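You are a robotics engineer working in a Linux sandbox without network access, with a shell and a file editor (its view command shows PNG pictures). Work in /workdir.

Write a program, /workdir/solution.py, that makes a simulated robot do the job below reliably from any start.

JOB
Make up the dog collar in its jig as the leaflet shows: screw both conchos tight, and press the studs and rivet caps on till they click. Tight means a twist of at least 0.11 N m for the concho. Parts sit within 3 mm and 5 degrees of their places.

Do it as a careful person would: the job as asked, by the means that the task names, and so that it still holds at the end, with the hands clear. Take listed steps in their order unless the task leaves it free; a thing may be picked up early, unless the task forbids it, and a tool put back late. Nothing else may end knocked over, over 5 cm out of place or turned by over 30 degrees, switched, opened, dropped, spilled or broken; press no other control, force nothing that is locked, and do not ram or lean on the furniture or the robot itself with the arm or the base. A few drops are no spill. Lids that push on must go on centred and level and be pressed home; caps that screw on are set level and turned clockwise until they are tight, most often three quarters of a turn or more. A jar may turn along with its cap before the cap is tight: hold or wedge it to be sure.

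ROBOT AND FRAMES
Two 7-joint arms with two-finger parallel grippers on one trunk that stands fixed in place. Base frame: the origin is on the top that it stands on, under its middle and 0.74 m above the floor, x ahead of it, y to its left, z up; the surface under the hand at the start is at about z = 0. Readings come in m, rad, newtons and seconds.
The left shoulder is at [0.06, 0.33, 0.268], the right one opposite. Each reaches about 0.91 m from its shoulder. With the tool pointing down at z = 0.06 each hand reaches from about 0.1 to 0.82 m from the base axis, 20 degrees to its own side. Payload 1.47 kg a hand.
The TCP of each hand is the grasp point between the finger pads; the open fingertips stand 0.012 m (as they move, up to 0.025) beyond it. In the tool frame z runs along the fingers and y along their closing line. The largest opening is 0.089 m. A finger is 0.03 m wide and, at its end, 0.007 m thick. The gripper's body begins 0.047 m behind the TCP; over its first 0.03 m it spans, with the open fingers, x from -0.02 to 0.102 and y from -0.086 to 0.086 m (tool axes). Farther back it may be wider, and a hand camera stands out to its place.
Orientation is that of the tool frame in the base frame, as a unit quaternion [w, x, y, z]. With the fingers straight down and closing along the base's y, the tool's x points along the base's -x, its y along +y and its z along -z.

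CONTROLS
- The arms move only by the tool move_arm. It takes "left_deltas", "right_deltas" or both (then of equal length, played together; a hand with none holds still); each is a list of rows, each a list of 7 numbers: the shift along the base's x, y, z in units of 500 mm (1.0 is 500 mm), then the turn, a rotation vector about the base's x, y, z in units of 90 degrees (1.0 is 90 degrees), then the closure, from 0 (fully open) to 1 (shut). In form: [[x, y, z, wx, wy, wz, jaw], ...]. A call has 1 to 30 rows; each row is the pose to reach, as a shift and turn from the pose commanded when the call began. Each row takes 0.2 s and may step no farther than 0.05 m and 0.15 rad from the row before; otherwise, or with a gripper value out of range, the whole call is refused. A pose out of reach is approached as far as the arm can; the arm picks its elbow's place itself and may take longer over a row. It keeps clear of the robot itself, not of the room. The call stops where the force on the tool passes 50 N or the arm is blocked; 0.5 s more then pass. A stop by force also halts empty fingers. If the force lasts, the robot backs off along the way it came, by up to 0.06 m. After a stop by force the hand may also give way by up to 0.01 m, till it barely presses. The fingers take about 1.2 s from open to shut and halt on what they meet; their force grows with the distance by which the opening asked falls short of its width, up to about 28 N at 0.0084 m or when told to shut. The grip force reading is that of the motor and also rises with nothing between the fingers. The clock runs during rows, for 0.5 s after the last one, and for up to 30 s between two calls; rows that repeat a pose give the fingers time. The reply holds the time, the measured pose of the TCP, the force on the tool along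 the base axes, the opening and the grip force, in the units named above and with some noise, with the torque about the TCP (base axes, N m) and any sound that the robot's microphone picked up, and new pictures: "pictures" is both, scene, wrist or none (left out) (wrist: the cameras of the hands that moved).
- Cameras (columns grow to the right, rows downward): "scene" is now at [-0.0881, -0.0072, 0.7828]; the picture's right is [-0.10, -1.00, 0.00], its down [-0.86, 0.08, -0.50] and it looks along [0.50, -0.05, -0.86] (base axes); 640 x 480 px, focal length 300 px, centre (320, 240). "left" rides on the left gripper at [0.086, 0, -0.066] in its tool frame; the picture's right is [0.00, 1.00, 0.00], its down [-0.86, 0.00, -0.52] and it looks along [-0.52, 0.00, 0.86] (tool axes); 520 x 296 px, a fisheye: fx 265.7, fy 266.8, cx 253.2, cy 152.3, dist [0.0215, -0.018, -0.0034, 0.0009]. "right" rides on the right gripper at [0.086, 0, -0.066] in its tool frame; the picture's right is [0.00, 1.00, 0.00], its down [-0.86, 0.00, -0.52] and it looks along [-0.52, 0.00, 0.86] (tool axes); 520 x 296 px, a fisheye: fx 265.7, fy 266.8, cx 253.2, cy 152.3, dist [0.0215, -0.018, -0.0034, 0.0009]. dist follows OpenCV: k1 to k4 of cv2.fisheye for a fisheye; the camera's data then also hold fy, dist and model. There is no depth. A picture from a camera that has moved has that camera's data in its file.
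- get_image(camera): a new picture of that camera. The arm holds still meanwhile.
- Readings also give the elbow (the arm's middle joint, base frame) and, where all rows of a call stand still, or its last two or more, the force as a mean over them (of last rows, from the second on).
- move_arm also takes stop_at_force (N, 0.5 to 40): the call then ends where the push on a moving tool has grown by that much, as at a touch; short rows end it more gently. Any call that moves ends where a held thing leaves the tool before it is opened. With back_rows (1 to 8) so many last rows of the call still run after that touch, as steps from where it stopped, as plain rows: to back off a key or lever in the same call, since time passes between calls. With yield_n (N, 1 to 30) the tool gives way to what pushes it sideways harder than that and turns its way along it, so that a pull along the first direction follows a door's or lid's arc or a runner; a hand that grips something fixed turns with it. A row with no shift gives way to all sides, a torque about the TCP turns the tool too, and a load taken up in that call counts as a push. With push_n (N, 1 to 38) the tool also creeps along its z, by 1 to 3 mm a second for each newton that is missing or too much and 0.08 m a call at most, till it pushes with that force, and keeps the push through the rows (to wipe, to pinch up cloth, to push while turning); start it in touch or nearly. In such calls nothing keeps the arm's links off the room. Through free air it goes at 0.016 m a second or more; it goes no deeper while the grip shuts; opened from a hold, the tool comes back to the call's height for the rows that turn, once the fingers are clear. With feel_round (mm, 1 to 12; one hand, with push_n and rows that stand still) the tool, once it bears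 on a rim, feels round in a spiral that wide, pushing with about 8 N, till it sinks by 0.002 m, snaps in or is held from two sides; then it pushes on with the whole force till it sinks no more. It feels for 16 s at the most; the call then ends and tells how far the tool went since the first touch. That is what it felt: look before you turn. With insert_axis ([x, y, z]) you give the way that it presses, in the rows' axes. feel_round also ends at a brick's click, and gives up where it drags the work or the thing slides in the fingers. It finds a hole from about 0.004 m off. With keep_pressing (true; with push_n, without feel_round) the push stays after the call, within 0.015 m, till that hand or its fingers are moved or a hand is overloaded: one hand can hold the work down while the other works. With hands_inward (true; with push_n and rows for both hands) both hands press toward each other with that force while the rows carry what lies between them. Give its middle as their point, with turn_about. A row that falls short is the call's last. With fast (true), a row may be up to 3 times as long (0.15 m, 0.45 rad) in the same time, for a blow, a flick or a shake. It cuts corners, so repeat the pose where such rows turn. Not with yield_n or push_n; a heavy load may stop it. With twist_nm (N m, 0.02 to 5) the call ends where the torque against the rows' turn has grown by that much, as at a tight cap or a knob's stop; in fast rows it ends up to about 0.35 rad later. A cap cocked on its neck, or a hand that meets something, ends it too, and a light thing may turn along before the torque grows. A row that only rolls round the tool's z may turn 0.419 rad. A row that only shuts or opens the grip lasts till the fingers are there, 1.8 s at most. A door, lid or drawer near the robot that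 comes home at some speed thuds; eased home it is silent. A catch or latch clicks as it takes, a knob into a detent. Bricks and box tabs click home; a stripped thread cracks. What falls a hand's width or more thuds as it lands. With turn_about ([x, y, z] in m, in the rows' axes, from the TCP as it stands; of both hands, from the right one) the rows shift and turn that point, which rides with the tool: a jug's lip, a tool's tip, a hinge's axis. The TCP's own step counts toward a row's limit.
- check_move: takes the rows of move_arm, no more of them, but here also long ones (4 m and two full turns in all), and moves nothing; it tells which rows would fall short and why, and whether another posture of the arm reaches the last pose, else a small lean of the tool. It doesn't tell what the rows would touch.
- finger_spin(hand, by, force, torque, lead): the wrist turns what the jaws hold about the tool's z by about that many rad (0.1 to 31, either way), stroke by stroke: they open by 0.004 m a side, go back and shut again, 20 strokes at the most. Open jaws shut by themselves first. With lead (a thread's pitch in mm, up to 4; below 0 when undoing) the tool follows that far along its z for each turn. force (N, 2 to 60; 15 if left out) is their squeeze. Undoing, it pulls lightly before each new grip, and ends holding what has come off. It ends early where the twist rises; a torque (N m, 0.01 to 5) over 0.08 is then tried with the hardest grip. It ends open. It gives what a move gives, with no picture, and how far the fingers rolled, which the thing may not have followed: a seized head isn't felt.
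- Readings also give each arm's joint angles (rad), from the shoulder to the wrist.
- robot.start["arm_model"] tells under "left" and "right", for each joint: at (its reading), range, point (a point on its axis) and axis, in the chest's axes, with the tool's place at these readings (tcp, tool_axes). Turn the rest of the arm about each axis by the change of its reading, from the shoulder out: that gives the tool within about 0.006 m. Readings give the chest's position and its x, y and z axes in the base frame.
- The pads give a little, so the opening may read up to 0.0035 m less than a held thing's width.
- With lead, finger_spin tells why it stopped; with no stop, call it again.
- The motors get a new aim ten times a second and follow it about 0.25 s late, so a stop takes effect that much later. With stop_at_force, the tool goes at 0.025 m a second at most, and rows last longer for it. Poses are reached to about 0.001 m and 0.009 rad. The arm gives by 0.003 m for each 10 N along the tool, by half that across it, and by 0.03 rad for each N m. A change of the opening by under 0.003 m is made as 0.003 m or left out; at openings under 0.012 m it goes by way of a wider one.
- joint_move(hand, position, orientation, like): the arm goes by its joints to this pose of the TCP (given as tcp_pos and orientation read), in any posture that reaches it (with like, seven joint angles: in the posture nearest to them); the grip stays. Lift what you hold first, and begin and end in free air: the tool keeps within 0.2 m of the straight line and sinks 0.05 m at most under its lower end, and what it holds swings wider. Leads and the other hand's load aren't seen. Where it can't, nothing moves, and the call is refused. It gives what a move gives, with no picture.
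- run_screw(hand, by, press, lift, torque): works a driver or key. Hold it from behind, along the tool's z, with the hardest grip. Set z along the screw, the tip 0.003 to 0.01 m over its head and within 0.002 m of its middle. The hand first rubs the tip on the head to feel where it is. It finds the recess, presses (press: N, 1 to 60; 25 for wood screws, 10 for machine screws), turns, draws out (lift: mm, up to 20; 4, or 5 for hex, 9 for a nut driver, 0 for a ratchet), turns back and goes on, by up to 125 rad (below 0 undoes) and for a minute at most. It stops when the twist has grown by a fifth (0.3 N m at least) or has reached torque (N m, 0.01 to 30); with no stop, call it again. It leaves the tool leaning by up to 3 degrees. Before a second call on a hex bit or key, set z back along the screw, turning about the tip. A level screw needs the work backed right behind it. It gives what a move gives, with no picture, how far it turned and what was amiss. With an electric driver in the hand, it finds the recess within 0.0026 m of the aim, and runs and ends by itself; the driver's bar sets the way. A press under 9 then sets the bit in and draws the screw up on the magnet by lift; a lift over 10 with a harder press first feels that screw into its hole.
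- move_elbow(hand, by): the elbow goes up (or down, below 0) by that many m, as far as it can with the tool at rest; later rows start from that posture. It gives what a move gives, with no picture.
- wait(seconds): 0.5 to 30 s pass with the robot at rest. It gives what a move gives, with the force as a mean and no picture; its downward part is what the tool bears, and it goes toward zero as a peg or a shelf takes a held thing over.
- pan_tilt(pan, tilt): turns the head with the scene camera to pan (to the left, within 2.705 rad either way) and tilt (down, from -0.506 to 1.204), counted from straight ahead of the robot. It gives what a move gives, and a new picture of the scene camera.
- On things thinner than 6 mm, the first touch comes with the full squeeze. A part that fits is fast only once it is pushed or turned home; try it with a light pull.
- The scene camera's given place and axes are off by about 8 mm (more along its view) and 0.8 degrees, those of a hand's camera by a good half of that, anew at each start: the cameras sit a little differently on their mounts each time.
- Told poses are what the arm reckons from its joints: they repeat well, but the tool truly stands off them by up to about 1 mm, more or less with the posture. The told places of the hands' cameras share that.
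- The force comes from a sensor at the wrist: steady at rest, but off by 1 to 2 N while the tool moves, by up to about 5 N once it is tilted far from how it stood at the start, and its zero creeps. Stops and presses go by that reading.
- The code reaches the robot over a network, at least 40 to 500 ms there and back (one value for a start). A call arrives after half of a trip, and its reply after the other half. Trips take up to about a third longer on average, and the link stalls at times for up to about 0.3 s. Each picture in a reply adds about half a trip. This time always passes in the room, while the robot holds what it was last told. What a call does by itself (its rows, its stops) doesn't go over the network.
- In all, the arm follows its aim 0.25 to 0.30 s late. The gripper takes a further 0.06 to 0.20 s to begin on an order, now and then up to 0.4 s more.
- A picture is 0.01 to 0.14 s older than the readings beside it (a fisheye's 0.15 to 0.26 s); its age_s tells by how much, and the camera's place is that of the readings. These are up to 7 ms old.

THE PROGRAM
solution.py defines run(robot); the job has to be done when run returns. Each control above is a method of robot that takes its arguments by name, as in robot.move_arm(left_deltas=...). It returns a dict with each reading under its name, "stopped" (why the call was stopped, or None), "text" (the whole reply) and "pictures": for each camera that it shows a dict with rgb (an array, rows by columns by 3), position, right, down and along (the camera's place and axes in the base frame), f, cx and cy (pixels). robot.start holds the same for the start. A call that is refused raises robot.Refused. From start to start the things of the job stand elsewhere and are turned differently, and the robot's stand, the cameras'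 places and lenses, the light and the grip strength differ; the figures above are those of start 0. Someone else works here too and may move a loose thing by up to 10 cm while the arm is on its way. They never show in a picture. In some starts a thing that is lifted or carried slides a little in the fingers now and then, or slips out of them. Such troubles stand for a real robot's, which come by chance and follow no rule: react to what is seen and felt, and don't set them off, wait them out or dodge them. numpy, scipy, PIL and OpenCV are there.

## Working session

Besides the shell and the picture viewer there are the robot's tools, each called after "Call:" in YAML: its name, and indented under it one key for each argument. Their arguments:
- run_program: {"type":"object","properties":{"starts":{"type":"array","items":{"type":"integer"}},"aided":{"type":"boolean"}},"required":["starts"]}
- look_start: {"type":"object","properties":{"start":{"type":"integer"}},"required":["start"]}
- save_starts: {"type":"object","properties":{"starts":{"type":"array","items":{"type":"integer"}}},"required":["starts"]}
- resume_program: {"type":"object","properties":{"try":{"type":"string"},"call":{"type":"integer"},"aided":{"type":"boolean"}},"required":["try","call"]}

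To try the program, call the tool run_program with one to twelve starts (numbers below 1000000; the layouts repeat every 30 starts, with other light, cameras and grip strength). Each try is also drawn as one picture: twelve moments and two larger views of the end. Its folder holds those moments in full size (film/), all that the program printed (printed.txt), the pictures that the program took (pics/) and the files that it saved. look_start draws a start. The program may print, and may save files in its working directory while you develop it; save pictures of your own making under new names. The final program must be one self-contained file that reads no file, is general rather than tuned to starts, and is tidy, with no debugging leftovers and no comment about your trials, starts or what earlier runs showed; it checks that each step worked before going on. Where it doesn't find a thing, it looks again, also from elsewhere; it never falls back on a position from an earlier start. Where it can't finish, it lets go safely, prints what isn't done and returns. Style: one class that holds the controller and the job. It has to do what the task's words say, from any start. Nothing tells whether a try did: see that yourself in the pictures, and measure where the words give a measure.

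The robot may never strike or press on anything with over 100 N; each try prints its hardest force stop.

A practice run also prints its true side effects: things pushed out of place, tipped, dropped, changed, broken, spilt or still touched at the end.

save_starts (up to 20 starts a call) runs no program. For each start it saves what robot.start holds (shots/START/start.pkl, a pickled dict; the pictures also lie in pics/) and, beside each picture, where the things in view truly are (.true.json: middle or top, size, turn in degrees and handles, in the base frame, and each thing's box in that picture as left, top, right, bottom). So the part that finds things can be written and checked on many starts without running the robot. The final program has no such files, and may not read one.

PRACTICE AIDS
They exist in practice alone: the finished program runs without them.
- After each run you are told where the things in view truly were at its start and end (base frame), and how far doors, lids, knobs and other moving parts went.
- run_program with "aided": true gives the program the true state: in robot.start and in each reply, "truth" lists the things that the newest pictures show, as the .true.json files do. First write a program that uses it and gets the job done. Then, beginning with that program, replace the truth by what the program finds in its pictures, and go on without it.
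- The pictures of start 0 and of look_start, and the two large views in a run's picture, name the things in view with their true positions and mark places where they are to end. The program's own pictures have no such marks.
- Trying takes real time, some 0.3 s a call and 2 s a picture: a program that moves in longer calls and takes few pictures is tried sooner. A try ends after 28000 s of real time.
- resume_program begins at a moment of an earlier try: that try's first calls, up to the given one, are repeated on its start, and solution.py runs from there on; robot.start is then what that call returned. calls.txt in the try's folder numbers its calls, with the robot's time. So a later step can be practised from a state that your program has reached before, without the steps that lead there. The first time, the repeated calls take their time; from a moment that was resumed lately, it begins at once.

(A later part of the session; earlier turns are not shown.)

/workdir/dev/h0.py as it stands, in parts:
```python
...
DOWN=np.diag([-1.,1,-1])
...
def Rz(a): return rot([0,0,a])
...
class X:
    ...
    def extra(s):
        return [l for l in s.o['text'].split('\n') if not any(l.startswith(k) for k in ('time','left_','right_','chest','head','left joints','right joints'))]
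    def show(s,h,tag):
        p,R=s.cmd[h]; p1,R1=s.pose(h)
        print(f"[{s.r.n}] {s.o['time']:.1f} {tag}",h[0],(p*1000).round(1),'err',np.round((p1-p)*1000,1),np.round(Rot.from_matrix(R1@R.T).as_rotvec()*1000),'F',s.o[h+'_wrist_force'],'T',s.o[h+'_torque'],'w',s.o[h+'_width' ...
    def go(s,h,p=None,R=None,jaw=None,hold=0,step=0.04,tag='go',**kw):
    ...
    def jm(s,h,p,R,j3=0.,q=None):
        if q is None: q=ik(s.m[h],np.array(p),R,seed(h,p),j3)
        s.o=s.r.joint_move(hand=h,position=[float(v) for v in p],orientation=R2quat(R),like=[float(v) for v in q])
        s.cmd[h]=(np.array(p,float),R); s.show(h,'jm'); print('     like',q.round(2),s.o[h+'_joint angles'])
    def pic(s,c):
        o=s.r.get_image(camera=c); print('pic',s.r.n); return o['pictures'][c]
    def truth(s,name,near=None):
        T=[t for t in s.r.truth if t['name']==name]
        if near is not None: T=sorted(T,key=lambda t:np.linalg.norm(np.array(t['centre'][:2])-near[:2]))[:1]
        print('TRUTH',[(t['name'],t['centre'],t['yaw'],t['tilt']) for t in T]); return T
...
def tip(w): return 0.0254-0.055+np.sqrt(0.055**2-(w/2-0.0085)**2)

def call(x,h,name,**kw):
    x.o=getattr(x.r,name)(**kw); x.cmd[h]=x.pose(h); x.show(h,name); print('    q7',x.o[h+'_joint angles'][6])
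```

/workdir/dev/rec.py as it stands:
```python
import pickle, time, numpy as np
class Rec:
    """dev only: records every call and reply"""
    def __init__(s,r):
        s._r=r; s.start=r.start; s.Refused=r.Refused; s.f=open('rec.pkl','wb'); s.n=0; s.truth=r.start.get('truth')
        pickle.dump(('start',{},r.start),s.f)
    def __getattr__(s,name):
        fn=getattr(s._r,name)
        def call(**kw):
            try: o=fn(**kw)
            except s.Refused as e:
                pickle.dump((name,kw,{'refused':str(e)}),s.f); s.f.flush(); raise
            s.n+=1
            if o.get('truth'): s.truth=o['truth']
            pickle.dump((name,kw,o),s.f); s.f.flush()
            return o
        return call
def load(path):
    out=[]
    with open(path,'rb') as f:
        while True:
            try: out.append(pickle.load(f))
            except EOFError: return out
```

```bash
cd /workdir; python - <<'E'
import sys; sys.path.insert(0,'dev')
from h0 import *
import builtins
print=builtins.print
from rec import load
for run in ['007_start18','007_start4','008_start18']:
    L=load(f'runs/{run}/rec.pkl'); prev=L[0][2]; tp=prev['time']; print(run)
    for i,(n,kw,o) in enumerate(L[1:],1):
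        if 'right_tcp_pos' not in o: tp+=0.2; continue
        h=kw.get('hand','right')
        q0=np.array(prev[h+'_joint angles']);q=np.array(o[h+'_joint angles'])
        if n=='joint_move': print('  JM',i,'dt %.1f'%(o['time']-tp),'dq',(q-q0).round(2),'miss',(q-kw['like']).round(2))
        elif run=='007_start18' and np.abs(q-q0).max()>0.15: print('  ',i,np.array(o[h+'_tcp_pos']).round(2),q.round(2))
        prev=o;tp=o['time']
E
```

```text
007_start18
  JM 1 dt 5.7 dq [-1.36 -0.84 -0.12  0.98  0.   -0.14  4.3 ] miss [-0.01 -0.    0.    0.    0.   -0.   -0.01]
  JM 2 dt 6.2 dq [-0.55  0.9   0.68  0.19  0.54 -0.94  4.7 ] miss [-0.02  0.    0.02 -0.   -0.    0.    0.  ]
   3 [ 0.36 -0.06  0.05] [ 0.71  0.15  0.02  2.47 -0.    0.52  2.3 ]
   9 [ 0.21 -0.04  0.07] [ 0.87 -0.2   0.23  2.76  0.09  0.58  2.59]
   21 [ 0.21 -0.04  0.09] [ 0.86 -0.25  0.24  2.74  0.1   0.64  2.58]
  JM 23 dt 6.3 dq [ 0.16  0.2  -0.27 -0.38 -0.1   0.18 -4.73] miss [ 0.03  0.   -0.03 -0.    0.    0.   -0.  ]
   24 [0.29 0.02 0.04] [ 1.    0.19 -0.01  2.44  0.01  0.51 -2.15]
   30 [ 0.21 -0.04  0.08] [ 1.04 -0.2   0.06  2.76  0.02  0.58 -2.07]
   40 [ 0.21 -0.04  0.09] [ 1.03 -0.24  0.06  2.75  0.03  0.64 -2.07]
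  JM 42 dt 5.8 dq [-0.42 -0.28 -0.01  0.05  0.01  0.23  4.28] miss [-0.05 -0.01  0.05  0.01  0.03 -0.   -0.02]
   43 [ 0.29 -0.16  0.05] [ 0.59 -0.21  0.08  2.89  0.04  0.46  2.2 ]
   49 [0.21 0.05 0.08] [ 0.77  0.08  0.43  2.45 -0.06  0.62  2.81]
  JM 61 dt 1.9 dq [-0.29 -0.72 -0.45  0.45  0.02  0.26 -0.75] miss [ 0.01 -0.   -0.01  0.   -0.01 -0.    0.  ]
   62 [ 0.29 -0.22  0.05] [ 0.46 -0.33  0.    3.    0.    0.47  2.04]
   66 [ 0.29 -0.22  0.08] [ 0.46 -0.47  0.01  2.98  0.01  0.63  2.03]
   68 [ 0.21 -0.14  0.08] [ 0.72 -0.54  0.25  3.02  0.21  0.66  2.34]
   78 [ 0.21 -0.14  0.09] [ 0.73 -0.6   0.22  3.    0.18  0.74  2.35]
  JM 80 dt 2.6 dq [ 0.29  1.13 -0.19 -1.43 -0.2   0.3   0.29] miss [-0.03  0.    0.03 -0.   -0.02  0.    0.01]
   81 [0.36 0.19 0.05] [ 1.03  0.66  0.02  1.65 -0.02  0.83  2.64]
   87 [0.21 0.12 0.07] [ 1.18  0.24  0.07  2.22 -0.03  0.68  2.84]
   99 [ 0.21 -0.01  0.12] [ 2.75  1.39 -1.84  2.51  1.25  1.57  3.06]
007_start4
  JM 1 dt 5.6 dq [-1.94 -0.42  0.39  0.55  0.16 -0.11  4.18] miss [ 0.   -0.   -0.01  0.    0.   -0.   -0.  ]
  JM 2 dt 6.3 dq [-0.21  0.54  0.28  0.1   0.15 -0.62  4.73] miss [ 0.09 -0.   -0.09  0.    0.02 -0.   -0.01]
  JM 23 dt 6.5 dq [-0.02  0.19 -0.05 -0.41 -0.02  0.22 -4.77] miss [-0.1   0.    0.1  -0.   -0.02  0.    0.01]
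  JM 42 dt 6.1 dq [-0.25 -0.23 -0.11  0.07 -0.    0.16  4.36] miss [-0.01 -0.    0.01  0.    0.01 -0.01 -0.  ]
  JM 61 dt 2.2 dq [-0.33 -0.6  -0.28  0.49  0.07  0.11 -0.65] miss [ 0.04 -0.   -0.04 -0.   -0.01  0.    0.01]
  JM 80 dt 3.1 dq [ 0.31  1.1  -0.17 -1.67 -0.11  0.58  0.22] miss [-0.02  0.01  0.03 -0.01 -0.02  0.01  0.01]
008_start18
  JM 1 dt 7.9 dq [-2.63 -1.98  1.77  0.33 -1.3  -0.68 -6.12] miss [ 0.07 -0.01 -0.07  0.   -0.05 -0.    0.04]
  JM 23 dt 4.2 dq [-0.33 -0.16 -0.4  -0.04 -0.31  0.21 -2.91] miss [ 0.   -0.   -0.01  0.   -0.   -0.    0.  ]
  JM 42 dt 3.7 dq [-0.57  1.64  1.06 -1.23  1.02 -0.38 -0.5 ] miss [-0.03 -0.    0.03  0.   -0.01 -0.    0.01]
  JM 90 dt 1.6 dq [-0.27 -0.41 -0.25  0.29  0.02  0.12 -0.54] miss [ 0.04 -0.   -0.05 -0.   -0.02  0.    0.01]
```

```bash
cd /workdir; python - <<'E'
s=open('dev/h0.py').read()
s=s.replace("""s.o['stopped'] or '',s.extra() or '')""","""' | '.join(s.extra()).replace('the commanded pose is now the measured one',''))""")
open('dev/h0.py','w').write(s)
E
cat > solution.py <<'E'
import sys; sys.path.insert(0,'/workdir/dev')
from h0 import *
from h0 import print
def run(robot):
    x=X(robot)
    h='right'; Z=np.array([0,0,1.]); XY=np.array([1,1,0.])
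    def find(name,near): return np.array(min([t for t in x.r.truth if t['name']==name],key=lambda t:np.linalg.norm(np.array(t['centre'][:2])-near[:2]))['centre'])
    def post(y): return find('tan face strap',Z)*XY+[0,y,0]
    def pick(name,P,zt,w,R):
        P=np.array(P); x.quiet=True
        x.jm(h,P*XY+Z*0.12,R); P=find(name,P)
        x.go(h,P*XY+Z*(zt+tip(w)),jaw=min(w+0.012,0.089),hold=1)
        x.go(h,jaw=0,hold=2)
        x.go(h,P*XY+Z*0.085); x.quiet=False
    def down(Q,z0,w,fmax,dz=0.001,n=30):
        x.quiet=True; x.go(h,Q+Z*0.085); x.go(h,Q+Z*(z0+tip(w)),hold=1); x.quiet=False; x.pic(h)
        for k in range(1,n):
            x.go(h,Q+Z*(z0+tip(w)-k*dz),hold=2,tag='down')
            if abs(x.o[h+'_wrist_force'][2])>fmax or 'heard' in x.o['text']: break
    RX=Rz(np.pi/2)@DOWN
    x.go(h,x.cmd[h][0]*XY+Z*0.12)
    big=post(0)[0]>0.24
    C,S1,S2,K=([0.36,-0.005,0],[0.4,-0.255,0.013],[0.466,-0.312,0.001],[0.366,0.173,0]) if big else ([0.332,-0.317,0],[0.288,-0.27,0.013],[0.413,0.084,0.001],[0.326,-0.101,0])
    pick('concho',C,0.013,0.025,RX); Q=post(0.096 if big else -0.096)
    down(Q,0.031,0.025,2.5); x.truth('concho',Q)
    for k in range(2):
        call(x,h,'finger_spin',hand=h,by=28.0,force=20,torque=0.15,lead=0.7); x.jaw[h]=1-x.o[h+'_width']/0.089; x.truth('concho',Q); x.pic(h)
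    x.go(h,jaw=0.035,hold=1); x.go(h,Q+Z*0.12)
    pick('cone stud',S1,S1[2],0.014,RX); Q=post(-0.058)
    down(Q,0.026,0.014,2.5); x.truth('cone stud',Q)
    for f in (10,16,22,28,34):
        x.go(h,push_n=f,hold=4,tag=f'push{f}'); x.truth('cone stud',Q)
        if 'heard' in x.o['text']: break
    x.pic(h); x.go(h,jaw=0.024,hold=1); x.go(h,Q+Z*0.12); x.pic(h); x.truth('cone stud',Q)
    pick('cone stud',S2,S2[2],0.014,RX); Q=post(0.058)
    down(Q,0.026,0.014,2.5); x.truth('cone stud',Q)
    x.go(h,jaw=0.024,hold=1); x.go(h,Q+Z*0.08); x.pic(h); x.go(h,jaw=0,hold=1); x.truth('cone stud',Q)
    down(Q,0.044,0,36,0.0015); x.go(h,Q+Z*0.12); x.pic(h); x.truth('cone stud',Q)
    pick('rivet cap',K,0.013,0.013,RX); Q=post(-0.024)
    down(Q,0.030,0.013,2.5); x.truth('rivet cap',Q)
    x.go(h,push_n=30,hold=4,tag='push30'); x.truth('rivet cap',Q)
    x.go(h,jaw=0.024,hold=1); x.go(h,Q+Z*0.09); x.pic(h); x.truth('rivet cap',Q)
E
```

```text
(no output)
```

Call:
resume_program:
  try: "007_start18"
  call: 97
  aided: true

```text
start 18: the program ran to its end; ended at 364 s after 102 calls; force stops 1, the hardest at 60 N; side effects: none; picture: runs/009_start18/film.png
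truly, at the start (base frame, m): tan face strap middle [0.363, -0.055, 0.024], turned -90.0 degrees; brass collar plate middle [0.288, 0.02, 0.022], turned -90.0 degrees; red rosette middle [0.288, -0.155, 0.023], turned -90.0 degrees; red rosette middle [0.288, -0.215, 0.023], turned -90.0 degrees; lead ring tab middle [0.361, 0.207, 0.036], turned -90.0 degrees; rivet cap middle [0.439, 0.156, 0.006], turned 66.0 degrees; rivet cap middle [0.326, -0.101, 0.018], turned -84.0 degrees; concho middle [0.418, -0.132, 0.007], turned -46.0 degrees; concho middle [0.332, -0.317, 0.019], turned -166.0 degrees; cone stud middle [0.32, 0.239, 0.019], turned -18.0 degrees; cone stud middle [0.413, 0.084, 0.009], turned -8.0 degrees; cone stud middle [0.315, -0.045, 0.019], turned 160.0 degrees; cone stud middle [0.288, -0.27, 0.021], turned 90.0 degrees; cone stud middle [0.259, -0.279, 0.019], turned -15.0 degrees; cone stud middle [0.412, -0.272, 0.007], turned 142.0 degrees; collar leaflet middle [0.556, -0.001, 0.133], turned -90.0 degrees
truly, at the end (base frame, m): tan face strap middle [0.209, -0.042, 0.018], turned -90.0 degrees; brass collar plate middle [0.21, -0.043, 0.021], turned -90.0 degrees; red rosette middle [0.21, 0.053, 0.021], turned -89.0 degrees; red rosette middle [0.209, -0.139, 0.021], turned -90.0 degrees; lead ring tab middle [0.209, 0.134, 0.034], turned -90.0 degrees; rivet cap middle [0.439, 0.156, 0.006], turned 66.0 degrees; rivet cap middle [0.21, -0.066, 0.028], turned -84.0 degrees; concho middle [0.418, -0.132, 0.007], turned -46.0 degrees; concho middle [0.21, -0.138, 0.029], turned -171.0 degrees; cone stud middle [0.32, 0.238, 0.019], turned -108.0 degrees; cone stud middle [0.416, 0.085, 0.009], turned -8.0 degrees; cone stud middle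 [0.315, -0.045, 0.019], turned -110.0 degrees; cone stud middle [0.21, -0.1, 0.03], turned 90.0 degrees; cone stud middle [0.258, -0.278, 0.019], turned 73.0 degrees; cone stud middle [0.412, -0.272, 0.007], turned 142.0 degrees; collar strap middle [0.21, -0.051, 0.02], turned -90.0 degrees
```

```bash
cd /workdir; cat > dev/lg.sh <<'E'
#!/bin/bash
grep -v "^pic\|like" $1/log.txt | grep -v " go [rl]" | sed 's/ err / /; s/\[ */[/g; s/  */ /g' | cut -c1-${2:-300}
E
chmod +x dev/lg.sh; dev/lg.sh runs/009_start18
```

```text
[2] 125.7 jm r [332. -317. 120.] [-0.7 -0.2 -0.1] [1. -1. -1.] F [0.4, -0.2, -0.1] T [0.04, 0.05, 0.0] w 0.0887 0.0 
[9] 135.2 down r [210. -138. 55.3] [0. -0.4 -0.1] [0. 3. 0.] F [0.0, -0.2, -0.7] T [0.03, 0.0, 0.01] w 0.0249 27.8 
[10] 136.5 down r [210. -138. 54.3] [-0.1 -0.5 -0.2] [0. 3. 0.] F [-0.1, 0.1, -0.3] T [-0.02, -0.03, 0.0] w 0.0249 28.2 
[11] 137.8 down r [210. -138. 53.3] [0. -0.5 -0.3] [0. 3. 0.] F [-0.3, -0.5, -0.5] T [-0.01, 0.0, 0.01] w 0.0249 27.7 
[12] 139.1 down r [210. -138. 52.3] [-0.1 -0.4 -0.5] [0. 3. 0.] F [-0.4, 0.0, -0.6] T [0.02, -0.02, 0.0] w 0.0249 27.7 
[13] 140.5 down r [210. -138. 51.3] [-0.1 -0.4 0.5] [0. 3. 0.] F [-0.4, 0.0, -0.9] T [0.01, 0.03, 0.0] w 0.0249 28.2 
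[14] 141.8 down r [210. -138. 50.3] [-0.1 -0.4 1.5] [0. 3. 0.] F [-1.2, -1.5, 3.1] T [-0.02, 0.03, 0.0] w 0.0249 28.5 
TRUTH [('concho', [0.21, -0.139, 0.032], -165.0, 0)]
[15] 203.7 finger_spin r [209. -140.1 50. ] [0. 0. 0.] [0. 0. 0.] F [0.3, 0.1, -0.1] T [0.0, 0.04, 0.01] w 0.0376 0.0 fingers rolled: 16.406 | strokes: 6
 q7 2.716
TRUTH [('concho', [0.21, -0.139, 0.03], -27.0, 0)]
[17] 252.1 finger_spin r [209.5 -139.3 49.9] [0. 0. 0.] [0. 0. 0.] F [0.0, 0.3, -0.3] T [-0.04, -0.01, 0.0] w 0.0369 0.2 fingers rolled: 8.378 | strokes: 5 | stopped: the twist at the wrist rose to the torque asked for
 q7 1.351
TRUTH [('concho', [0.21, -0.139, 0.029], -170.0, 0)]
[21] 256.3 jm r [288. -270. 120.] [0.3 -0.7 -0.6] [3. 6. 0.] F [0.3, 0.7, -0.8] T [-0.1, 0.02, 0.0] w 0.0336 0.1 
[28] 265.9 down r [209. -101. 50.4] [0.9 -0.6 0.2] [-1. 1. -1.] F [0.0, 0.1, -0.3] T [-0.01, 0.0, 0.01] w 0.0141 27.4 
[29] 268.2 down r [209. -101. 49.4] [0.2 0.3 0.3] [-3. 0. -1.] F [1.2, -0.8, 0.4] T [-0.03, 0.0, 0.0] w 0.0141 28.2 
[30] 269.5 down r [209. -101. 48.4] [0.2 0.1 0.2] [-3. 0. -1.] F [1.2, -0.2, 0.2] T [-0.03, -0.02, 0.0] w 0.0141 28.0 
[31] 270.9 down r [209. -101. 47.4] [0.4 0.4 0.3] [-3. 0. -1.] F [0.4, 0.1, -0.3] T [-0.04, 0.0, 0.0] w 0.0141 28.0 
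[32] 272.2 down r [209. -101. 46.4] [0.6 0.6 1. ] [-1. 1. -1.] F [0.8, -0.2, 2.3] T [-0.03, 0.06, 0.01] w 0.0141 27.5 
[33] 273.6 down r [209. -101. 45.4] [0.8 0.7 1.9] [-3. 0. -1.] F [0.1, -1.5, 6.2] T [-0.06, 0.08, 0.0] w 0.0141 27.9 
TRUTH [('cone stud', [0.21, -0.1, 0.03], 90.0, 0)]
[34] 275.3 push10 r [209. -101. 45.4] [0.7 0.7 1.9] [-1. -1. -3.] F [0.7, -2.2, 10.7] T [-0.06, 0.05, 0.0] w 0.0141 27.7 
TRUTH [('cone stud', [0.21, -0.1, 0.03], 90.0, 0)]
[35] 277.0 push16 r [209.7 -100.3 47.3] [0. 0.1 -0.1] [0. 0. 0.] F [-0.1, -3.6, 14.3] T [-0.08, 0.07, 0.0] w 0.0141 27.7 
TRUTH [('cone stud', [0.21, -0.1, 0.03], 90.0, 0)]
[36] 278.8 push22 r [209.7 -100.2 47.2] [0. 0.3 -2.7] [-1. 1. 3.] F [-2.7, -6.7, 23.3] T [-0.18, 0.11, 0.02] w 0.0141 28.4 
TRUTH [('cone stud', [0.21, -0.1, 0.03], 90.0, 0)]
[37] 280.5 push28 r [209.7 -99.9 44.5] [0. 0.1 -0.1] [0. 0. 0.] F [-3.7, -8.0, 26.8] T [-0.21, 0.09, 0.01] w 0.0141 27.9 
TRUTH [('cone stud', [0.21, -0.1, 0.03], 90.0, 0)]
[38] 282.2 push34 r [209.7 -99.8 44.4] [0.1 0.1 0. ] [0. 0. 0.] F [-4.7, -10.4, 33.1] T [-0.25, 0.16, 0.03] w 0.0141 27.6 
TRUTH [('cone stud', [0.21, -0.1, 0.03], 90.0, 0)]
TRUTH [('cone stud', [0.21, -0.1, 0.03], 90.0, 0)]
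[43] 288.1 jm r [413. 84. 120.] [0.4 0.3 -0.2] [-3. 0. -3.] F [0.1, 0.3, 0.1] T [-0.03, 0.01, 0.01] w 0.0239 0.1 
[50] 297.5 down r [209. 16. 50.4] [-0.2 -0.3 -0.1] [0. 0. 0.] F [0.0, 0.3, 0.2] T [-0.04, -0.01, 0.01] w 0.0 21.8 stops so far: 1, the hardest at 60 N
[51] 298.9 down r [209. 16. 49.4] [-0.2 -0.2 0.2] [0. 0. 0.] F [0.1, 0.3, 1.0] T [-0.03, 0.03, 0.01] w 0.0 21.8 stops so far: 1, the hardest at 60 N
[52] 300.2 down r [209. 16. 48.4] [-0.2 -0.2 1.2] [0. 0. 0.] F [-0.2, -0.7, 2.9] T [-0.03, 0.03, 0.01] w 0.0 22.0 stops so far: 1, the hardest at 60 N
TRUTH [('cone stud', [0.21, -0.1, 0.03], 90.0, 0)]
TRUTH [('cone stud', [0.21, -0.1, 0.03], 90.0, 0)]
[60] 308.4 down r [209. 16. 67.2] [0. -0.1 0.6] [0. 0. 0.] F [0.3, 0.1, -0.2] T [-0.02, 0.04, 0.01] w 0.0 22.5 stops so far: 1, the hardest at 60 N
[61] 309.7 down r [209. 16. 65.7] [0. 0. -0.1] [0. 0. 0.] F [0.1, 0.3, 0.1] T [-0.04, 0.01, 0.01] w 0.0 23.3 stops so far: 1, the hardest at 60 N
[62] 311.1 down r [209. 16. 64.2] [0.1 0.1 0.4] [0. 0. 0.] F [0.3, 0.3, 0.4] T [-0.04, 0.04, 0.01] w 0.0 23.3 stops so far: 1, the hardest at 60 N
[63] 312.4 down r [209. 16. 62.7] [0.2 0.2 -0.3] [0. 0. 0.] F [0.2, -0.1, 0.4] T [0.03, 0.02, 0.01] w 0.0 22.5 stops so far: 1, the hardest at 60 N
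[64] 313.7 down r [209. 16. 61.2] [0.2 0.2 0.4] [0. 0. 0.] F [0.0, -0.3, 0.0] T [0.04, -0.01, 0.01] w 0.0 22.3 stops so far: 1, the hardest at 60 N
[65] 315.1 down r [209. 16. 59.7] [0.2 0.2 -0.3] [0. 0. 0.] F [0.2, 0.1, 0.3] T [0.0, 0.03, 0.01] w 0.0 23.1 stops so far: 1, the hardest at 60 N
[66] 316.4 down r [209. 16. 58.2] [0.1 0.2 0.3] [0. 0. 0.] F [0.1, 0.4, 0.2] T [-0.05, 0.01, 0.02] w 0.0 23.1 stops so far: 1, the hardest at 60 N
[67] 317.7 down r [209. 16. 56.7] [0. 0.2 -0.3] [0. 0. 0.] F [0.1, 0.2, 0.1] T [-0.04, 0.02, 0.01] w 0.0 22.9 stops so far: 1, the hardest at 60 N
[68] 319.1 down r [209. 16. 55.2] [0.2 0.3 -0. ] [0. 0. 0.] F [0.5, 0.4, 0.0] T [-0.05, 0.06, 0.01] w 0.0 22.6 stops so far: 1, the hardest at 60 N
[69] 320.4 down r [209. 16. 53.7] [-0.2 0.2 0.6] [0. 0. 0.] F [0.3, 0.3, 0.1] T [-0.04, 0.04, 0.01] w 0.0 22.7 stops so far: 1, the hardest at 60 N
[70] 321.8 down r [209. 16. 52.2] [0.2 0.7 -0.3] [0. 0. 0.] F [0.1, 0.3, 0.0] T [-0.04, 0.01, 0.01] w 0.0 23.0 stops so far: 1, the hardest at 60 N
[71] 323.1 down r [209. 16. 50.7] [0. 0.4 0.5] [0. 0. 0.] F [0.4, 0.3, 0.2] T [-0.04, 0.05, 0.01] w 0.0 22.6 stops so far: 1, the hardest at 60 N
[72] 324.4 down r [209. 16. 49.2] [0.1 0.1 0.2] [0. 0. 0.] F [0.1, 0.9, 1.8] T [0.04, 0.01, 0.01] w 0.0 22.4 stops so far: 1, the hardest at 60 N
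[73] 325.8 down r [209. 16. 47.7] [0.1 0. 1.6] [0. 0. 0.] F [-0.4, -0.9, 5.3] T [-0.01, 0.04, 0.01] w 0.0 22.3 stops so far: 1, the hardest at 60 N
[74] 327.1 down r [209. 16. 46.2] [0.1 0. 3. ] [-1. 1. 0.] F [-1.0, -2.0, 8.1] T [-0.05, 0.05, 0.01] w 0.0 21.8 stops so far: 1, the hardest at 60 N
[75] 328.5 down r [209. 16. 44.7] [0.2 0. 4.5] [-1. 1. 0.] F [-2.1, -4.1, 13.3] T [-0.1, 0.05, 0.01] w 0.0 22.0 stops so far: 1, the hardest at 60 N
[76] 329.8 down r [209. 16. 43.2] [0.2 0. 5.9] [-1. 1. 0.] F [-2.5, -5.2, 16.0] T [-0.15, 0.08, 0.0] w 0.0 21.8 stops so far: 1, the hardest at 60 N
[77] 331.1 down r [209. 16. 41.7] [0.2 0.1 7.4] [-1. 1. 0.] F [-2.9, -6.4, 18.6] T [-0.16, 0.09, 0.0] w 0.0 21.7 stops so far: 1, the hardest at 60 N
[78] 332.5 down r [209. 16. 40.2] [0.2 0.1 8.8] [-4. 1. -1.] F [-4.0, -8.4, 23.7] T [-0.22, 0.1, 0.0] w 0.0 21.9 stops so far: 1, the hardest at 60 N
[79] 333.8 down r [209. 16. 38.7] [0.3 0.2 10.3] [-4. 1. -1.] F [-4.3, -9.6, 26.2] T [-0.25, 0.14, 0.0] w 0.0 22.4 stops so far: 1, the hardest at 60 N
[80] 335.2 down r [209. 16. 37.2] [0.3 0.2 11.8] [-4. 1. -1.] F [-5.4, -11.7, 31.5] T [-0.3, 0.14, 0.0] w 0.0 21.2 stops so far: 1, the hardest at 60 N
[81] 336.5 down r [209. 16. 35.7] [0.3 0.3 13.3] [-6. 0. -1.] F [-5.9, -12.7, 34.0] T [-0.33, 0.13, -0.01] w 0.0 22.2 stops so far: 1, the hardest at 60 N
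[82] 337.8 down r [209. 16. 34.2] [0.4 0.4 14.7] [-6. 0. -1.] F [-6.8, -14.8, 39.2] T [-0.38, 0.15, -0.01] w 0.0 22.4 stops so far: 1, the hardest at 60 N
TRUTH [('cone stud', [0.21, -0.1, 0.03], 90.0, 0)]
[85] 340.9 jm r [326. -101. 120.] [0.3 -0.7 0.3] [1. 4. -3.] F [0.6, 0.5, 0.3] T [-0.05, 0.07, 0.01] w 0.0 22.6 stops so far: 1, the hardest at 60 N
[92] 350.0 down r [209. -66. 54.4] [-0.1 0.1 0.3] [1. 1. -3.] F [-0.1, 0.1, -0.4] T [-0.01, -0.02, 0.01] w 0.0127 28.0 stops so far: 1, the hardest at 60 N
[93] 351.3 down r [209. -66. 53.4] [0. 0. 0.4] [1. 1. -3.] F [0.3, 0.2, -0.5] T [-0.04, 0.04, 0.01] w 0.0127 27.9 stops so far: 1, the hardest at 60 N
[94] 352.6 down r [209. -66. 52.4] [-0.1 -0.1 0.2] [1. 1. -3.] F [0.2, 0.2, -0.4] T [-0.02, 0.02, 0.01] w 0.0127 27.8 stops so far: 1, the hardest at 60 N
[95] 354.0 down r [209. -66. 51.4] [0. -0.5 0.6] [3. -0. -3.] F [1.1, -0.7, 1.3] T [-0.02, -0.01, 0.01] w 0.0127 28.1 stops so far: 1, the hardest at 60 N
[96] 355.3 down r [209. -66. 50.4] [0.2 -0.7 1.2] [0. 0. -3.] F [1.2, -1.3, 2.0] T [-0.02, 0.0, 0.01] w 0.0127 28.2 stops so far: 1, the hardest at 60 N
[97] 356.7 down r [209. -66. 49.4] [0.5 -0.5 0. ] [3. -0. -3.] F [1.3, -0.4, 0.2] T [-0.1, -0.06, 0.0] w 0.0127 28.1 stops so far: 1, the hardest at 60 N
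[98] 358.0 down r [209. -66. 48.4] [0.3 0. 0.6] [3. -0. -3.] F [0.5, -1.4, 2.8] T [-0.05, 0.03, 0.01] w 0.0127 28.1 stops so far: 1, the hardest at 60 N
TRUTH [('rivet cap', [0.209, -0.066, 0.029], -84.0, 0)]
[99] 359.8 push30 r [209. -66. 48.4] [0.6 0.4 -2. ] [0. 0. -3.] F [-3.6, -13.0, 31.4] T [-0.29, 0.11, 0.0] w 0.0127 28.0 heard: snap | stops so far: 1, the hardest at 60 N
TRUTH [('rivet cap', [0.21, -0.066, 0.028], -84.0, 0)]
TRUTH [('rivet cap', [0.21, -0.066, 0.028], -84.0, 0)]
```

```bash
cd /workdir; sed -n '136,141p' runs/009_start18/calls.txt; python - <<'E'
s=open('dev/h0.py').read()
s=s.replace("('time','left_','right_','chest','head','left joints','right joints')","('time','left_','right_','chest','head','left joints','right joints','stops so far')")
open('dev/h0.py','w').write(s)
E
cat > solution.py <<'E'
import sys; sys.path.insert(0,'/workdir/dev')
from h0 import *
from h0 import print
def run(robot):
    x=X(robot)
    h='right'; Z=np.array([0,0,1.]); XY=np.array([1,1,0.])
    def find(name,near): return np.array(min([t for t in x.r.truth if t['name']==name],key=lambda t:np.linalg.norm(np.array(t['centre'][:2])-near[:2]))['centre'])
    def post(y): return find('tan face strap',Z)*XY+[0,y,0]
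    def pick(name,P,zt,w,R):
        P=np.array(P); x.quiet=True
        x.jm(h,P*XY+Z*0.12,R); P=find(name,P)
        x.go(h,P*XY+Z*(zt+tip(w)),jaw=min(w+0.012,0.089),hold=1)
        x.go(h,jaw=0,hold=2)
        x.go(h,P*XY+Z*0.085); x.quiet=False
    def down(Q,z0,w,fmax,dz=0.001,n=30):
        x.quiet=True; x.go(h,Q+Z*0.085); x.go(h,Q+Z*(z0+tip(w)),hold=1); x.quiet=False; x.pic(h)
        for k in range(1,n):
            x.go(h,Q+Z*(z0+tip(w)-k*dz),hold=2,tag='down')
            if abs(x.o[h+'_wrist_force'][2])>fmax or 'heard' in x.o['text']: break
    Q=find('cone stud',post(-0.058))*XY
    x.go(h,Q+Z*0.09,jaw=0,hold=1)
    down(Q,0.041,0,40,0.0015); x.pic(h); x.go(h,Q+Z*0.12); x.pic(h); x.truth('cone stud',Q)
    pick('cone stud',[0.413,0.084,0],0.001,0.014,Rz(0.1)@DOWN); Q=post(0.058)
    down(Q,0.026,0.014,2.5); x.truth('cone stud',Q)
    x.go(h,jaw=0.024,hold=1); x.go(h,Q+Z*0.08); x.pic(h); x.go(h,jaw=0,hold=1); x.truth('cone stud',Q)
    Q=find('cone stud',Q)*XY+[0,0.003,0]
    x.go(h,Q+Z*(0.041+tip(0)))
    for f in (10,16,22,28,34,38):
        x.go(h,push_n=f,hold=6,tag=f'push{f}'); x.truth('cone stud',Q)
        if 'heard' in x.o['text']: break
    x.pic(h); x.go(h,Q+Z*0.12); x.pic(h); x.truth('cone stud',Q)
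E
```

```text
136 282.4 s get_image
137 284.5 s move_arm
138 285.6 s move_arm
139 285.8 s get_image
140 288.1 s joint_move
141 289.6 s move_arm
```

Call:
resume_program:
  try: "009_start18"
  call: 138
  aided: true

```text
start 18: the program ran to its end; ended at 359 s after 55 calls; force stops 1, the hardest at 50 N; side effects: none; picture: runs/010_start18/film.png
truly, at the start (base frame, m): tan face strap middle [0.363, -0.055, 0.024], turned -90.0 degrees; brass collar plate middle [0.288, 0.02, 0.022], turned -90.0 degrees; red rosette middle [0.288, -0.155, 0.023], turned -90.0 degrees; red rosette middle [0.288, -0.215, 0.023], turned -90.0 degrees; lead ring tab middle [0.361, 0.207, 0.036], turned -90.0 degrees; rivet cap middle [0.439, 0.156, 0.006], turned 66.0 degrees; rivet cap middle [0.326, -0.101, 0.018], turned -84.0 degrees; concho middle [0.418, -0.132, 0.007], turned -46.0 degrees; concho middle [0.332, -0.317, 0.019], turned -166.0 degrees; cone stud middle [0.32, 0.239, 0.019], turned -18.0 degrees; cone stud middle [0.413, 0.084, 0.009], turned -8.0 degrees; cone stud middle [0.315, -0.045, 0.019], turned 160.0 degrees; cone stud middle [0.288, -0.27, 0.021], turned 90.0 degrees; cone stud middle [0.259, -0.279, 0.019], turned -15.0 degrees; cone stud middle [0.412, -0.272, 0.007], turned 142.0 degrees; collar leaflet middle [0.556, -0.001, 0.133], turned -90.0 degrees
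truly, at the end (base frame, m): tan face strap middle [0.209, -0.042, 0.018], turned -90.0 degrees; brass collar plate middle [0.21, -0.043, 0.021], turned -90.0 degrees; red rosette middle [0.21, 0.053, 0.021], turned -89.0 degrees; red rosette middle [0.21, -0.139, 0.021], turned -90.0 degrees; lead ring tab middle [0.209, 0.134, 0.034], turned -90.0 degrees; rivet cap middle [0.439, 0.156, 0.006], turned 66.0 degrees; concho middle [0.418, -0.132, 0.007], turned -46.0 degrees; concho middle [0.21, -0.139, 0.029], turned -170.0 degrees; cone stud middle [0.32, 0.238, 0.019], turned -108.0 degrees; cone stud middle [0.423, 0.093, 0.006], turned 24.0 degrees; cone stud middle [0.315, -0.045, 0.019], turned -110.0 degrees; cone stud middle [0.21, -0.101, 0.029], turned 90.0 degrees; cone stud middle [0.258, -0.278, 0.019], turned 73.0 degrees; cone stud middle [0.409, -0.28, 0.007], turned -132.0 degrees; collar strap middle [0.21, -0.052, 0.02], turned -90.0 degrees; collar board middle [0.28, -0.055, 0.013], turned -90.0 degrees
```

```bash
cd /workdir; dev/lg.sh runs/010_start18
```

```text
[5] 291.6 down r [412. -272. 64.2] [-0.1 -0.3 0.1] [-1. 4. 1.] F [0.2, 0.4, 0.2] T [-0.05, 0.02, 0.0] w 0.0 21.9 
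[6] 293.0 down r [412. -272. 62.7] [-0.1 -0.1 -0.4] [-1. 4. 1.] F [0.3, 0.6, 0.2] T [-0.08, 0.04, 0.01] w 0.0 22.0 
[7] 294.3 down r [412. -272. 61.2] [-0.1 -0.1 -0. ] [-1. 4. 1.] F [-0.2, 0.4, 0.2] T [-0.06, -0.03, 0.01] w 0.0 21.4 
[8] 295.7 down r [412. -272. 59.7] [-0.2 -0.3 0.3] [-1. 4. 1.] F [0.1, 0.5, -0.4] T [-0.06, 0.0, 0.01] w 0.0 21.2 
[9] 297.0 down r [412. -272. 58.2] [-0.1 -0.1 -0.4] [-1. 4. 1.] F [0.1, 0.5, 0.4] T [-0.06, 0.0, 0.01] w 0.0 21.2 
[10] 298.3 down r [412. -272. 56.7] [0.1 -0.2 0.1] [-1. 4. 1.] F [0.1, 0.4, 0.0] T [-0.06, 0.01, 0.0] w 0.0 21.3 
[11] 299.7 down r [412. -272. 55.2] [0.2 0. -0.3] [-1. 4. 1.] F [0.1, -0.1, 0.2] T [0.01, 0.01, 0.01] w 0.0 21.8 
[12] 301.0 down r [412. -272. 53.7] [-0.1 0.1 0.1] [-1. 4. 1.] F [0.2, 0.0, 0.2] T [0.01, 0.02, 0.01] w 0.0 22.0 
[13] 302.3 down r [412. -272. 52.2] [0.1 -0.2 0.4] [-1. 4. 1.] F [-0.1, 0.1, 0.3] T [-0.01, -0.02, 0.01] w 0.0 22.0 
[14] 303.7 down r [412. -272. 50.7] [0.3 -0.2 -0.2] [-3. 3. 1.] F [-0.1, 0.3, -0.1] T [-0.04, -0.02, 0.01] w 0.0 22.3 
[15] 305.0 down r [412. -272. 49.2] [0.5 -0.2 0.2] [-1. 4. 1.] F [-0.2, 0.1, 0.0] T [-0.01, -0.04, 0.01] w 0.0 22.1 
[16] 306.4 down r [412. -272. 47.7] [-0.5 0.2 -0.5] [-1. 4. 1.] F [0.5, 0.2, -0.1] T [-0.02, 0.07, 0.01] w 0.0 21.3 
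[17] 307.7 down r [412. -272. 46.2] [-0.5 0.2 0.1] [-1. 4. 1.] F [0.3, 0.4, 0.0] T [-0.05, 0.04, 0.01] w 0.0 21.6 
[18] 309.1 down r [412. -272. 44.7] [-0.5 0.1 0.6] [-1. 4. 1.] F [0.1, 0.3, 0.0] T [-0.04, 0.02, 0.01] w 0.0 21.7 
[19] 310.4 down r [412. -272. 43.2] [-0.1 0.2 -0.1] [-3. 3. 1.] F [-0.1, 0.1, 0.1] T [-0.01, -0.01, 0.01] w 0.0 22.0 
[20] 311.8 down r [412. -272. 41.7] [-0.1 0. 0.2] [-1. 4. 1.] F [-0.1, 0.3, -0.1] T [-0.04, -0.01, 0.01] w 0.0 22.6 
[21] 313.1 down r [412. -272. 40.2] [-0.3 0.2 -0.5] [-1. 4. 1.] F [0.1, 0.2, 0.1] T [-0.03, 0.01, 0.01] w 0.0 21.8 
[22] 314.4 down r [412. -272. 38.7] [-0.3 0.1 0.2] [-1. 4. 1.] F [0.0, 0.1, 0.1] T [0.0, -0.01, 0.01] w 0.0 21.8 
[23] 315.8 down r [412. -272. 37.2] [0.4 0.2 1. ] [-3. 3. 1.] F [-0.6, 0.6, 2.5] T [0.03, 0.04, 0.01] w 0.0 21.3 
[24] 317.1 down r [412. -272. 35.7] [0.8 0. 2.4] [-3. 3. 3.] F [-1.3, 1.3, 4.9] T [0.04, 0.05, 0.01] w 0.0 21.6 
[25] 318.4 down r [412. -272. 34.2] [0.9 0.4 3.7] [-0. -0. 3.] F [-2.2, 2.0, 8.7] T [0.05, 0.0, 0.0] w 0.0 21.6 
[26] 319.8 down r [412. -272. 32.7] [1.6 1.1 5. ] [-0. -0. 3.] F [-2.3, 2.7, 10.3] T [0.03, 0.01, 0.01] w 0.0 21.8 
[27] 321.1 down r [412. -272. 31.2] [2.5 1.5 6.3] [1. -4. 6.] F [-2.7, 3.4, 14.2] T [0.03, 0.07, 0.01] w 0.0 21.9 
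[28] 322.5 down r [412. -272. 29.7] [4.1 2.1 7.6] [3. -6. 6.] F [-1.9, 3.9, 15.2] T [0.04, 0.1, 0.0] w 0.0 21.8 
[29] 323.9 down r [412. -272. 28.2] [4.3 1.8 9. ] [1. -10. 6.] F [-1.7, 3.6, 17.2] T [0.04, 0.06, 0.0] w 0.0 21.5 
[30] 325.2 down r [412. -272. 26.7] [4.9 2. 10.6] [1. -10. 6.] F [-3.6, 4.3, 22.2] T [-0.02, 0.14, 0.0] w 0.0 21.8 
[31] 326.5 down r [412. -272. 25.2] [5.3 1.8 12.3] [-0. -11. 3.] F [-3.3, 3.0, 24.5] T [-0.04, 0.15, -0.01] w 0.0 21.9 
[32] 327.9 down r [412. -272. 23.7] [5.4 1.8 13.7] [-0. -8. 3.] F [-6.1, 2.9, 29.6] T [-0.04, 0.25, -0.02] w 0.0 21.9 
[33] 329.2 down r [412. -272. 22.2] [5.4 1.8 15.2] [-0. -8. 3.] F [-7.4, 2.9, 32.3] T [-0.07, 0.24, -0.02] w 0.0 21.7 
TRUTH [('cone stud', [0.409, -0.28, 0.007], -132.0, 90)]
[37] 336.7 jm r [413. 84. 120.] [-0.5 0.6 0.4] [-2. -2. -2.] F [0.4, 0.2, -0.1] T [-0.02, 0.06, 0.0] w 0.0 21.8 
[44] 346.5 down r [209. 16. 50.4] [-0.5 -0.1 0.1] [-2. 2. 0.] F [0.3, 0.1, -0.2] T [-0.01, 0.03, 0.01] w 0.0 21.2 
[45] 347.8 down r [209. 16. 49.4] [-0.4 -0.2 0.2] [-2. 2. 0.] F [0.2, 0.5, 0.2] T [-0.06, 0.01, 0.01] w 0.0 21.1 
[46] 349.2 down r [209. 16. 48.4] [-0.4 -0.2 1.2] [-4. 2. 0.] F [-0.4, -0.5, 2.7] T [-0.09, 0.02, 0.01] w 0.0 21.1 
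TRUTH [('cone stud', [0.21, -0.1, 0.03], 90.0, 0)]
TRUTH [('cone stud', [0.21, -0.1, 0.03], 90.0, 0)]
[52] 357.7 push10 r [210. -97. 65.7] [0.1 1.1 -3.6] [-2. -0. 0.] F [-0.6, -1.6, 8.0] T [-0.04, 0.02, 0.0] w 0.0 22.4 heard: snap
TRUTH [('cone stud', [0.21, -0.101, 0.029], 90.0, 1)]
TRUTH [('cone stud', [0.21, -0.101, 0.029], 90.0, 0)]
```

```bash
cd /workdir; python - <<'E'
import pickle,json,glob,numpy as np
np.set_printoptions(precision=3,suppress=True,linewidth=220)
for s in range(30):
    S=pickle.load(open(f'shots/{s}/start.pkl','rb'))
    T={}
    for f in glob.glob(f'shots/{s}/pics/*.true.json'):
        J=json.load(open(f)); J=J if isinstance(J,list) else J.get('things',J)
        for t in J: T[(t['name'],tuple(t['centre']))]=t
    T=list(T.values())
    lf=[t for t in T if 'leaflet' in t['name']]
    d=None
    if lf:
        l=lf[0]; a=np.radians(l['yaw']+90); n=np.array([np.cos(a),np.sin(a)]); u=np.array([-n[1],n[0]])
        ds=[]
        for t in T:
            if any(k in t['name'] for k in('stud','cap','concho')):
                r=np.array(t['centre'][:2])-l['centre'][:2]; ds.append(np.hypot(max(0,abs(r@n)-0.0795),max(0,abs(r@u)-0.21)))
        d=np.sort(ds)[:2]
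    print(s,np.array(S['left_tcp_pos']),np.array(S['right_tcp_pos']),np.array(S['right_joint angles']).round(1),lf and (lf[0]['centre'][:2],lf[0]['yaw']),d,set(t['name'] for t in T)-{'tan face strap','brass collar plate','red rosette','lead ring tab','rivet cap','concho','cone stud','collar leaflet','collar board','collar strap'} or '')
E
```

```text
0 [0.481 0.116 0.28 ] [ 0.398 -0.237  0.302] [ 1.3 -0.7 -0.8  2.2 -0.5  1.5 -2.4] ([0.565, 0.056], -89.0) [0.073 0.076] 
1 [0.432 0.167 0.265] [ 0.386 -0.254  0.347] [ 1.3 -0.7 -0.7  2.1 -0.5  1.6 -2.4] ([0.583, -0.07], -92.0) [0.068 0.068] 
2 [0.447 0.119 0.262] [ 0.336 -0.201  0.355] [ 1.  -0.7 -0.4  2.2 -0.2  1.6 -2.4] ([0.572, 0.034], -89.0) [0.061 0.08 ] 
3 [0.378 0.102 0.32 ] [ 0.379 -0.267  0.323] [ 1.3 -0.8 -0.7  2.2 -0.5  1.6 -2.4] ([0.55, -0.109], -90.0) [0.032 0.058] 
4 [0.369 0.13  0.338] [ 0.37  -0.128  0.355] [ 1.  -0.4 -0.4  2.  -0.1  1.5 -2.4] [] None 
5 [0.348 0.179 0.354] [ 0.412 -0.209  0.255] [ 1.4 -0.6 -0.9  2.3 -0.5  1.3 -2.4] ([0.59, -0.012], -91.0) [0.035 0.04 ] 
6 [0.456 0.084 0.254] [ 0.411 -0.213  0.287] [ 1.4 -0.6 -0.8  2.2 -0.4  1.4 -2.4] ([0.632, -0.052], -92.0) [0.07  0.072] 
7 [ 0.389 -0.046  0.298] [ 0.424 -0.43   0.303] [-1.1 -0.5  0.7  2.2  0.3  1.4  2.6] ([0.586, -0.009], -89.0) [0.05  0.072] 
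8 [0.383 0.083 0.318] [ 0.356 -0.164  0.344] [ 1.1 -0.5 -0.4  2.1 -0.2  1.5 -2.4] [] None 
9 [0.424 0.185 0.284] [ 0.347 -0.181  0.344] [ 1.1 -0.6 -0.4  2.2 -0.2  1.5 -2.4] ([0.559, -0.005], -90.0) [0.055 0.059] 
10 [0.463 0.025 0.34 ] [ 0.337 -0.318  0.348] [ 1.1 -1.  -0.6  2.2 -0.5  1.7 -2.5] ([0.609, -0.136], -87.0) [0.031 0.063] 
11 [0.516 0.01  0.28 ] [ 0.426 -0.509  0.331] [-1.3 -0.3  0.7  2.   0.2  1.4  2.5] ([0.637, -0.036], -90.0) [0.073 0.096] 
12 [0.385 0.072 0.319] [ 0.452 -0.424  0.294] [-1.2 -0.4  0.8  2.1  0.3  1.3  2.7] [] None {'cream sewing spool'}
13 [0.462 0.018 0.291] [ 0.448 -0.458  0.256] [-1.3 -0.4  0.9  2.2  0.3  1.2  2.6] ([0.579, -0.038], -93.0) [0.063 0.064] 
14 [0.439 0.145 0.29 ] [ 0.428 -0.176  0.271] [ 1.4 -0.4 -0.9  2.2 -0.4  1.3 -2.4] ([0.603, -0.029], -93.0) [0.047 0.076] 
15 [0.389 0.046 0.301] [ 0.369 -0.28   0.307] [ 1.2 -0.9 -0.7  2.3 -0.5  1.6 -2.4] ([0.564, -0.091], -93.0) [0.04  0.049] 
16 [0.378 0.101 0.352] [ 0.409 -0.217  0.271] [ 1.4 -0.6 -0.8  2.3 -0.5  1.3 -2.4] ([0.624, -0.054], -94.0) [0.057 0.061] 
17 [0.438 0.148 0.296] [ 0.381 -0.263  0.356] [ 1.3 -0.8 -0.7  2.1 -0.5  1.6 -2.4] ([0.6, -0.05], -88.0) [0.03 0.04] 
18 [0.459 0.057 0.352] [ 0.347 -0.306  0.349] [ 1.3 -1.  -0.7  2.2 -0.5  1.8 -2.4] ([0.556, -0.001], -90.0) [0.038 0.059] 
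19 [0.34  0.196 0.353] [ 0.443 -0.136  0.262] [ 0.9 -0.2 -0.4  2.1 -0.1  1.2 -2.6] ([0.57, 0.047], -89.0) [0.045 0.062] 
20 [0.425 0.183 0.282] [ 0.424 -0.188  0.307] [ 1.4 -0.5 -0.9  2.1 -0.4  1.4 -2.4] ([0.553, -0.134], -85.0) [0.046 0.105] 
21 [0.463 0.002 0.269] [ 0.413 -0.481  0.287] [-1.2 -0.4  0.6  2.2  0.2  1.3  2.5] ([0.561, -0.137], -96.0) [0.06  0.062] 
22 [ 0.463 -0.018  0.267] [ 0.349 -0.304  0.344] [ 1.3 -1.  -0.7  2.2 -0.5  1.7 -2.4] ([0.561, 0.005], -96.0) [0.057 0.058] 
23 [0.498 0.021 0.311] [ 0.41  -0.31   0.279] [ 1.1 -0.7 -0.8  2.3 -0.5  1.4 -2.6] ([0.565, -0.012], -89.0) [0.046 0.061] 
24 [0.429 0.173 0.3  ] [ 0.351 -0.176  0.351] [ 1.1 -0.6 -0.4  2.2 -0.2  1.5 -2.4] [] None 
25 [0.45  0.111 0.259] [ 0.425 -0.182  0.298] [ 1.4 -0.5 -0.9  2.1 -0.4  1.4 -2.4] ([0.577, -0.132], -88.0) [0.074 0.075] 
26 [0.463 0.012 0.298] [ 0.469 -0.377  0.307] [-1.1 -0.4  0.8  2.   0.3  1.4  2.8] ([0.559, 0.003], -93.0) [0.043 0.06 ] 
27 [0.355 0.166 0.353] [ 0.358 -0.158  0.314] [ 1.  -0.5 -0.4  2.2 -0.2  1.4 -2.4] [] None 
28 [0.46  0.047 0.248] [ 0.372 -0.379  0.311] [-0.8 -0.7  0.5  2.3  0.3  1.4  2.7] ([0.612, -0.111], -88.0) [0.043 0.06 ] 
29 [0.365 0.141 0.309] [ 0.42  -0.194  0.278] [ 1.4 -0.5 -0.9  2.2 -0.4  1.3 -2.4] [] None 
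```

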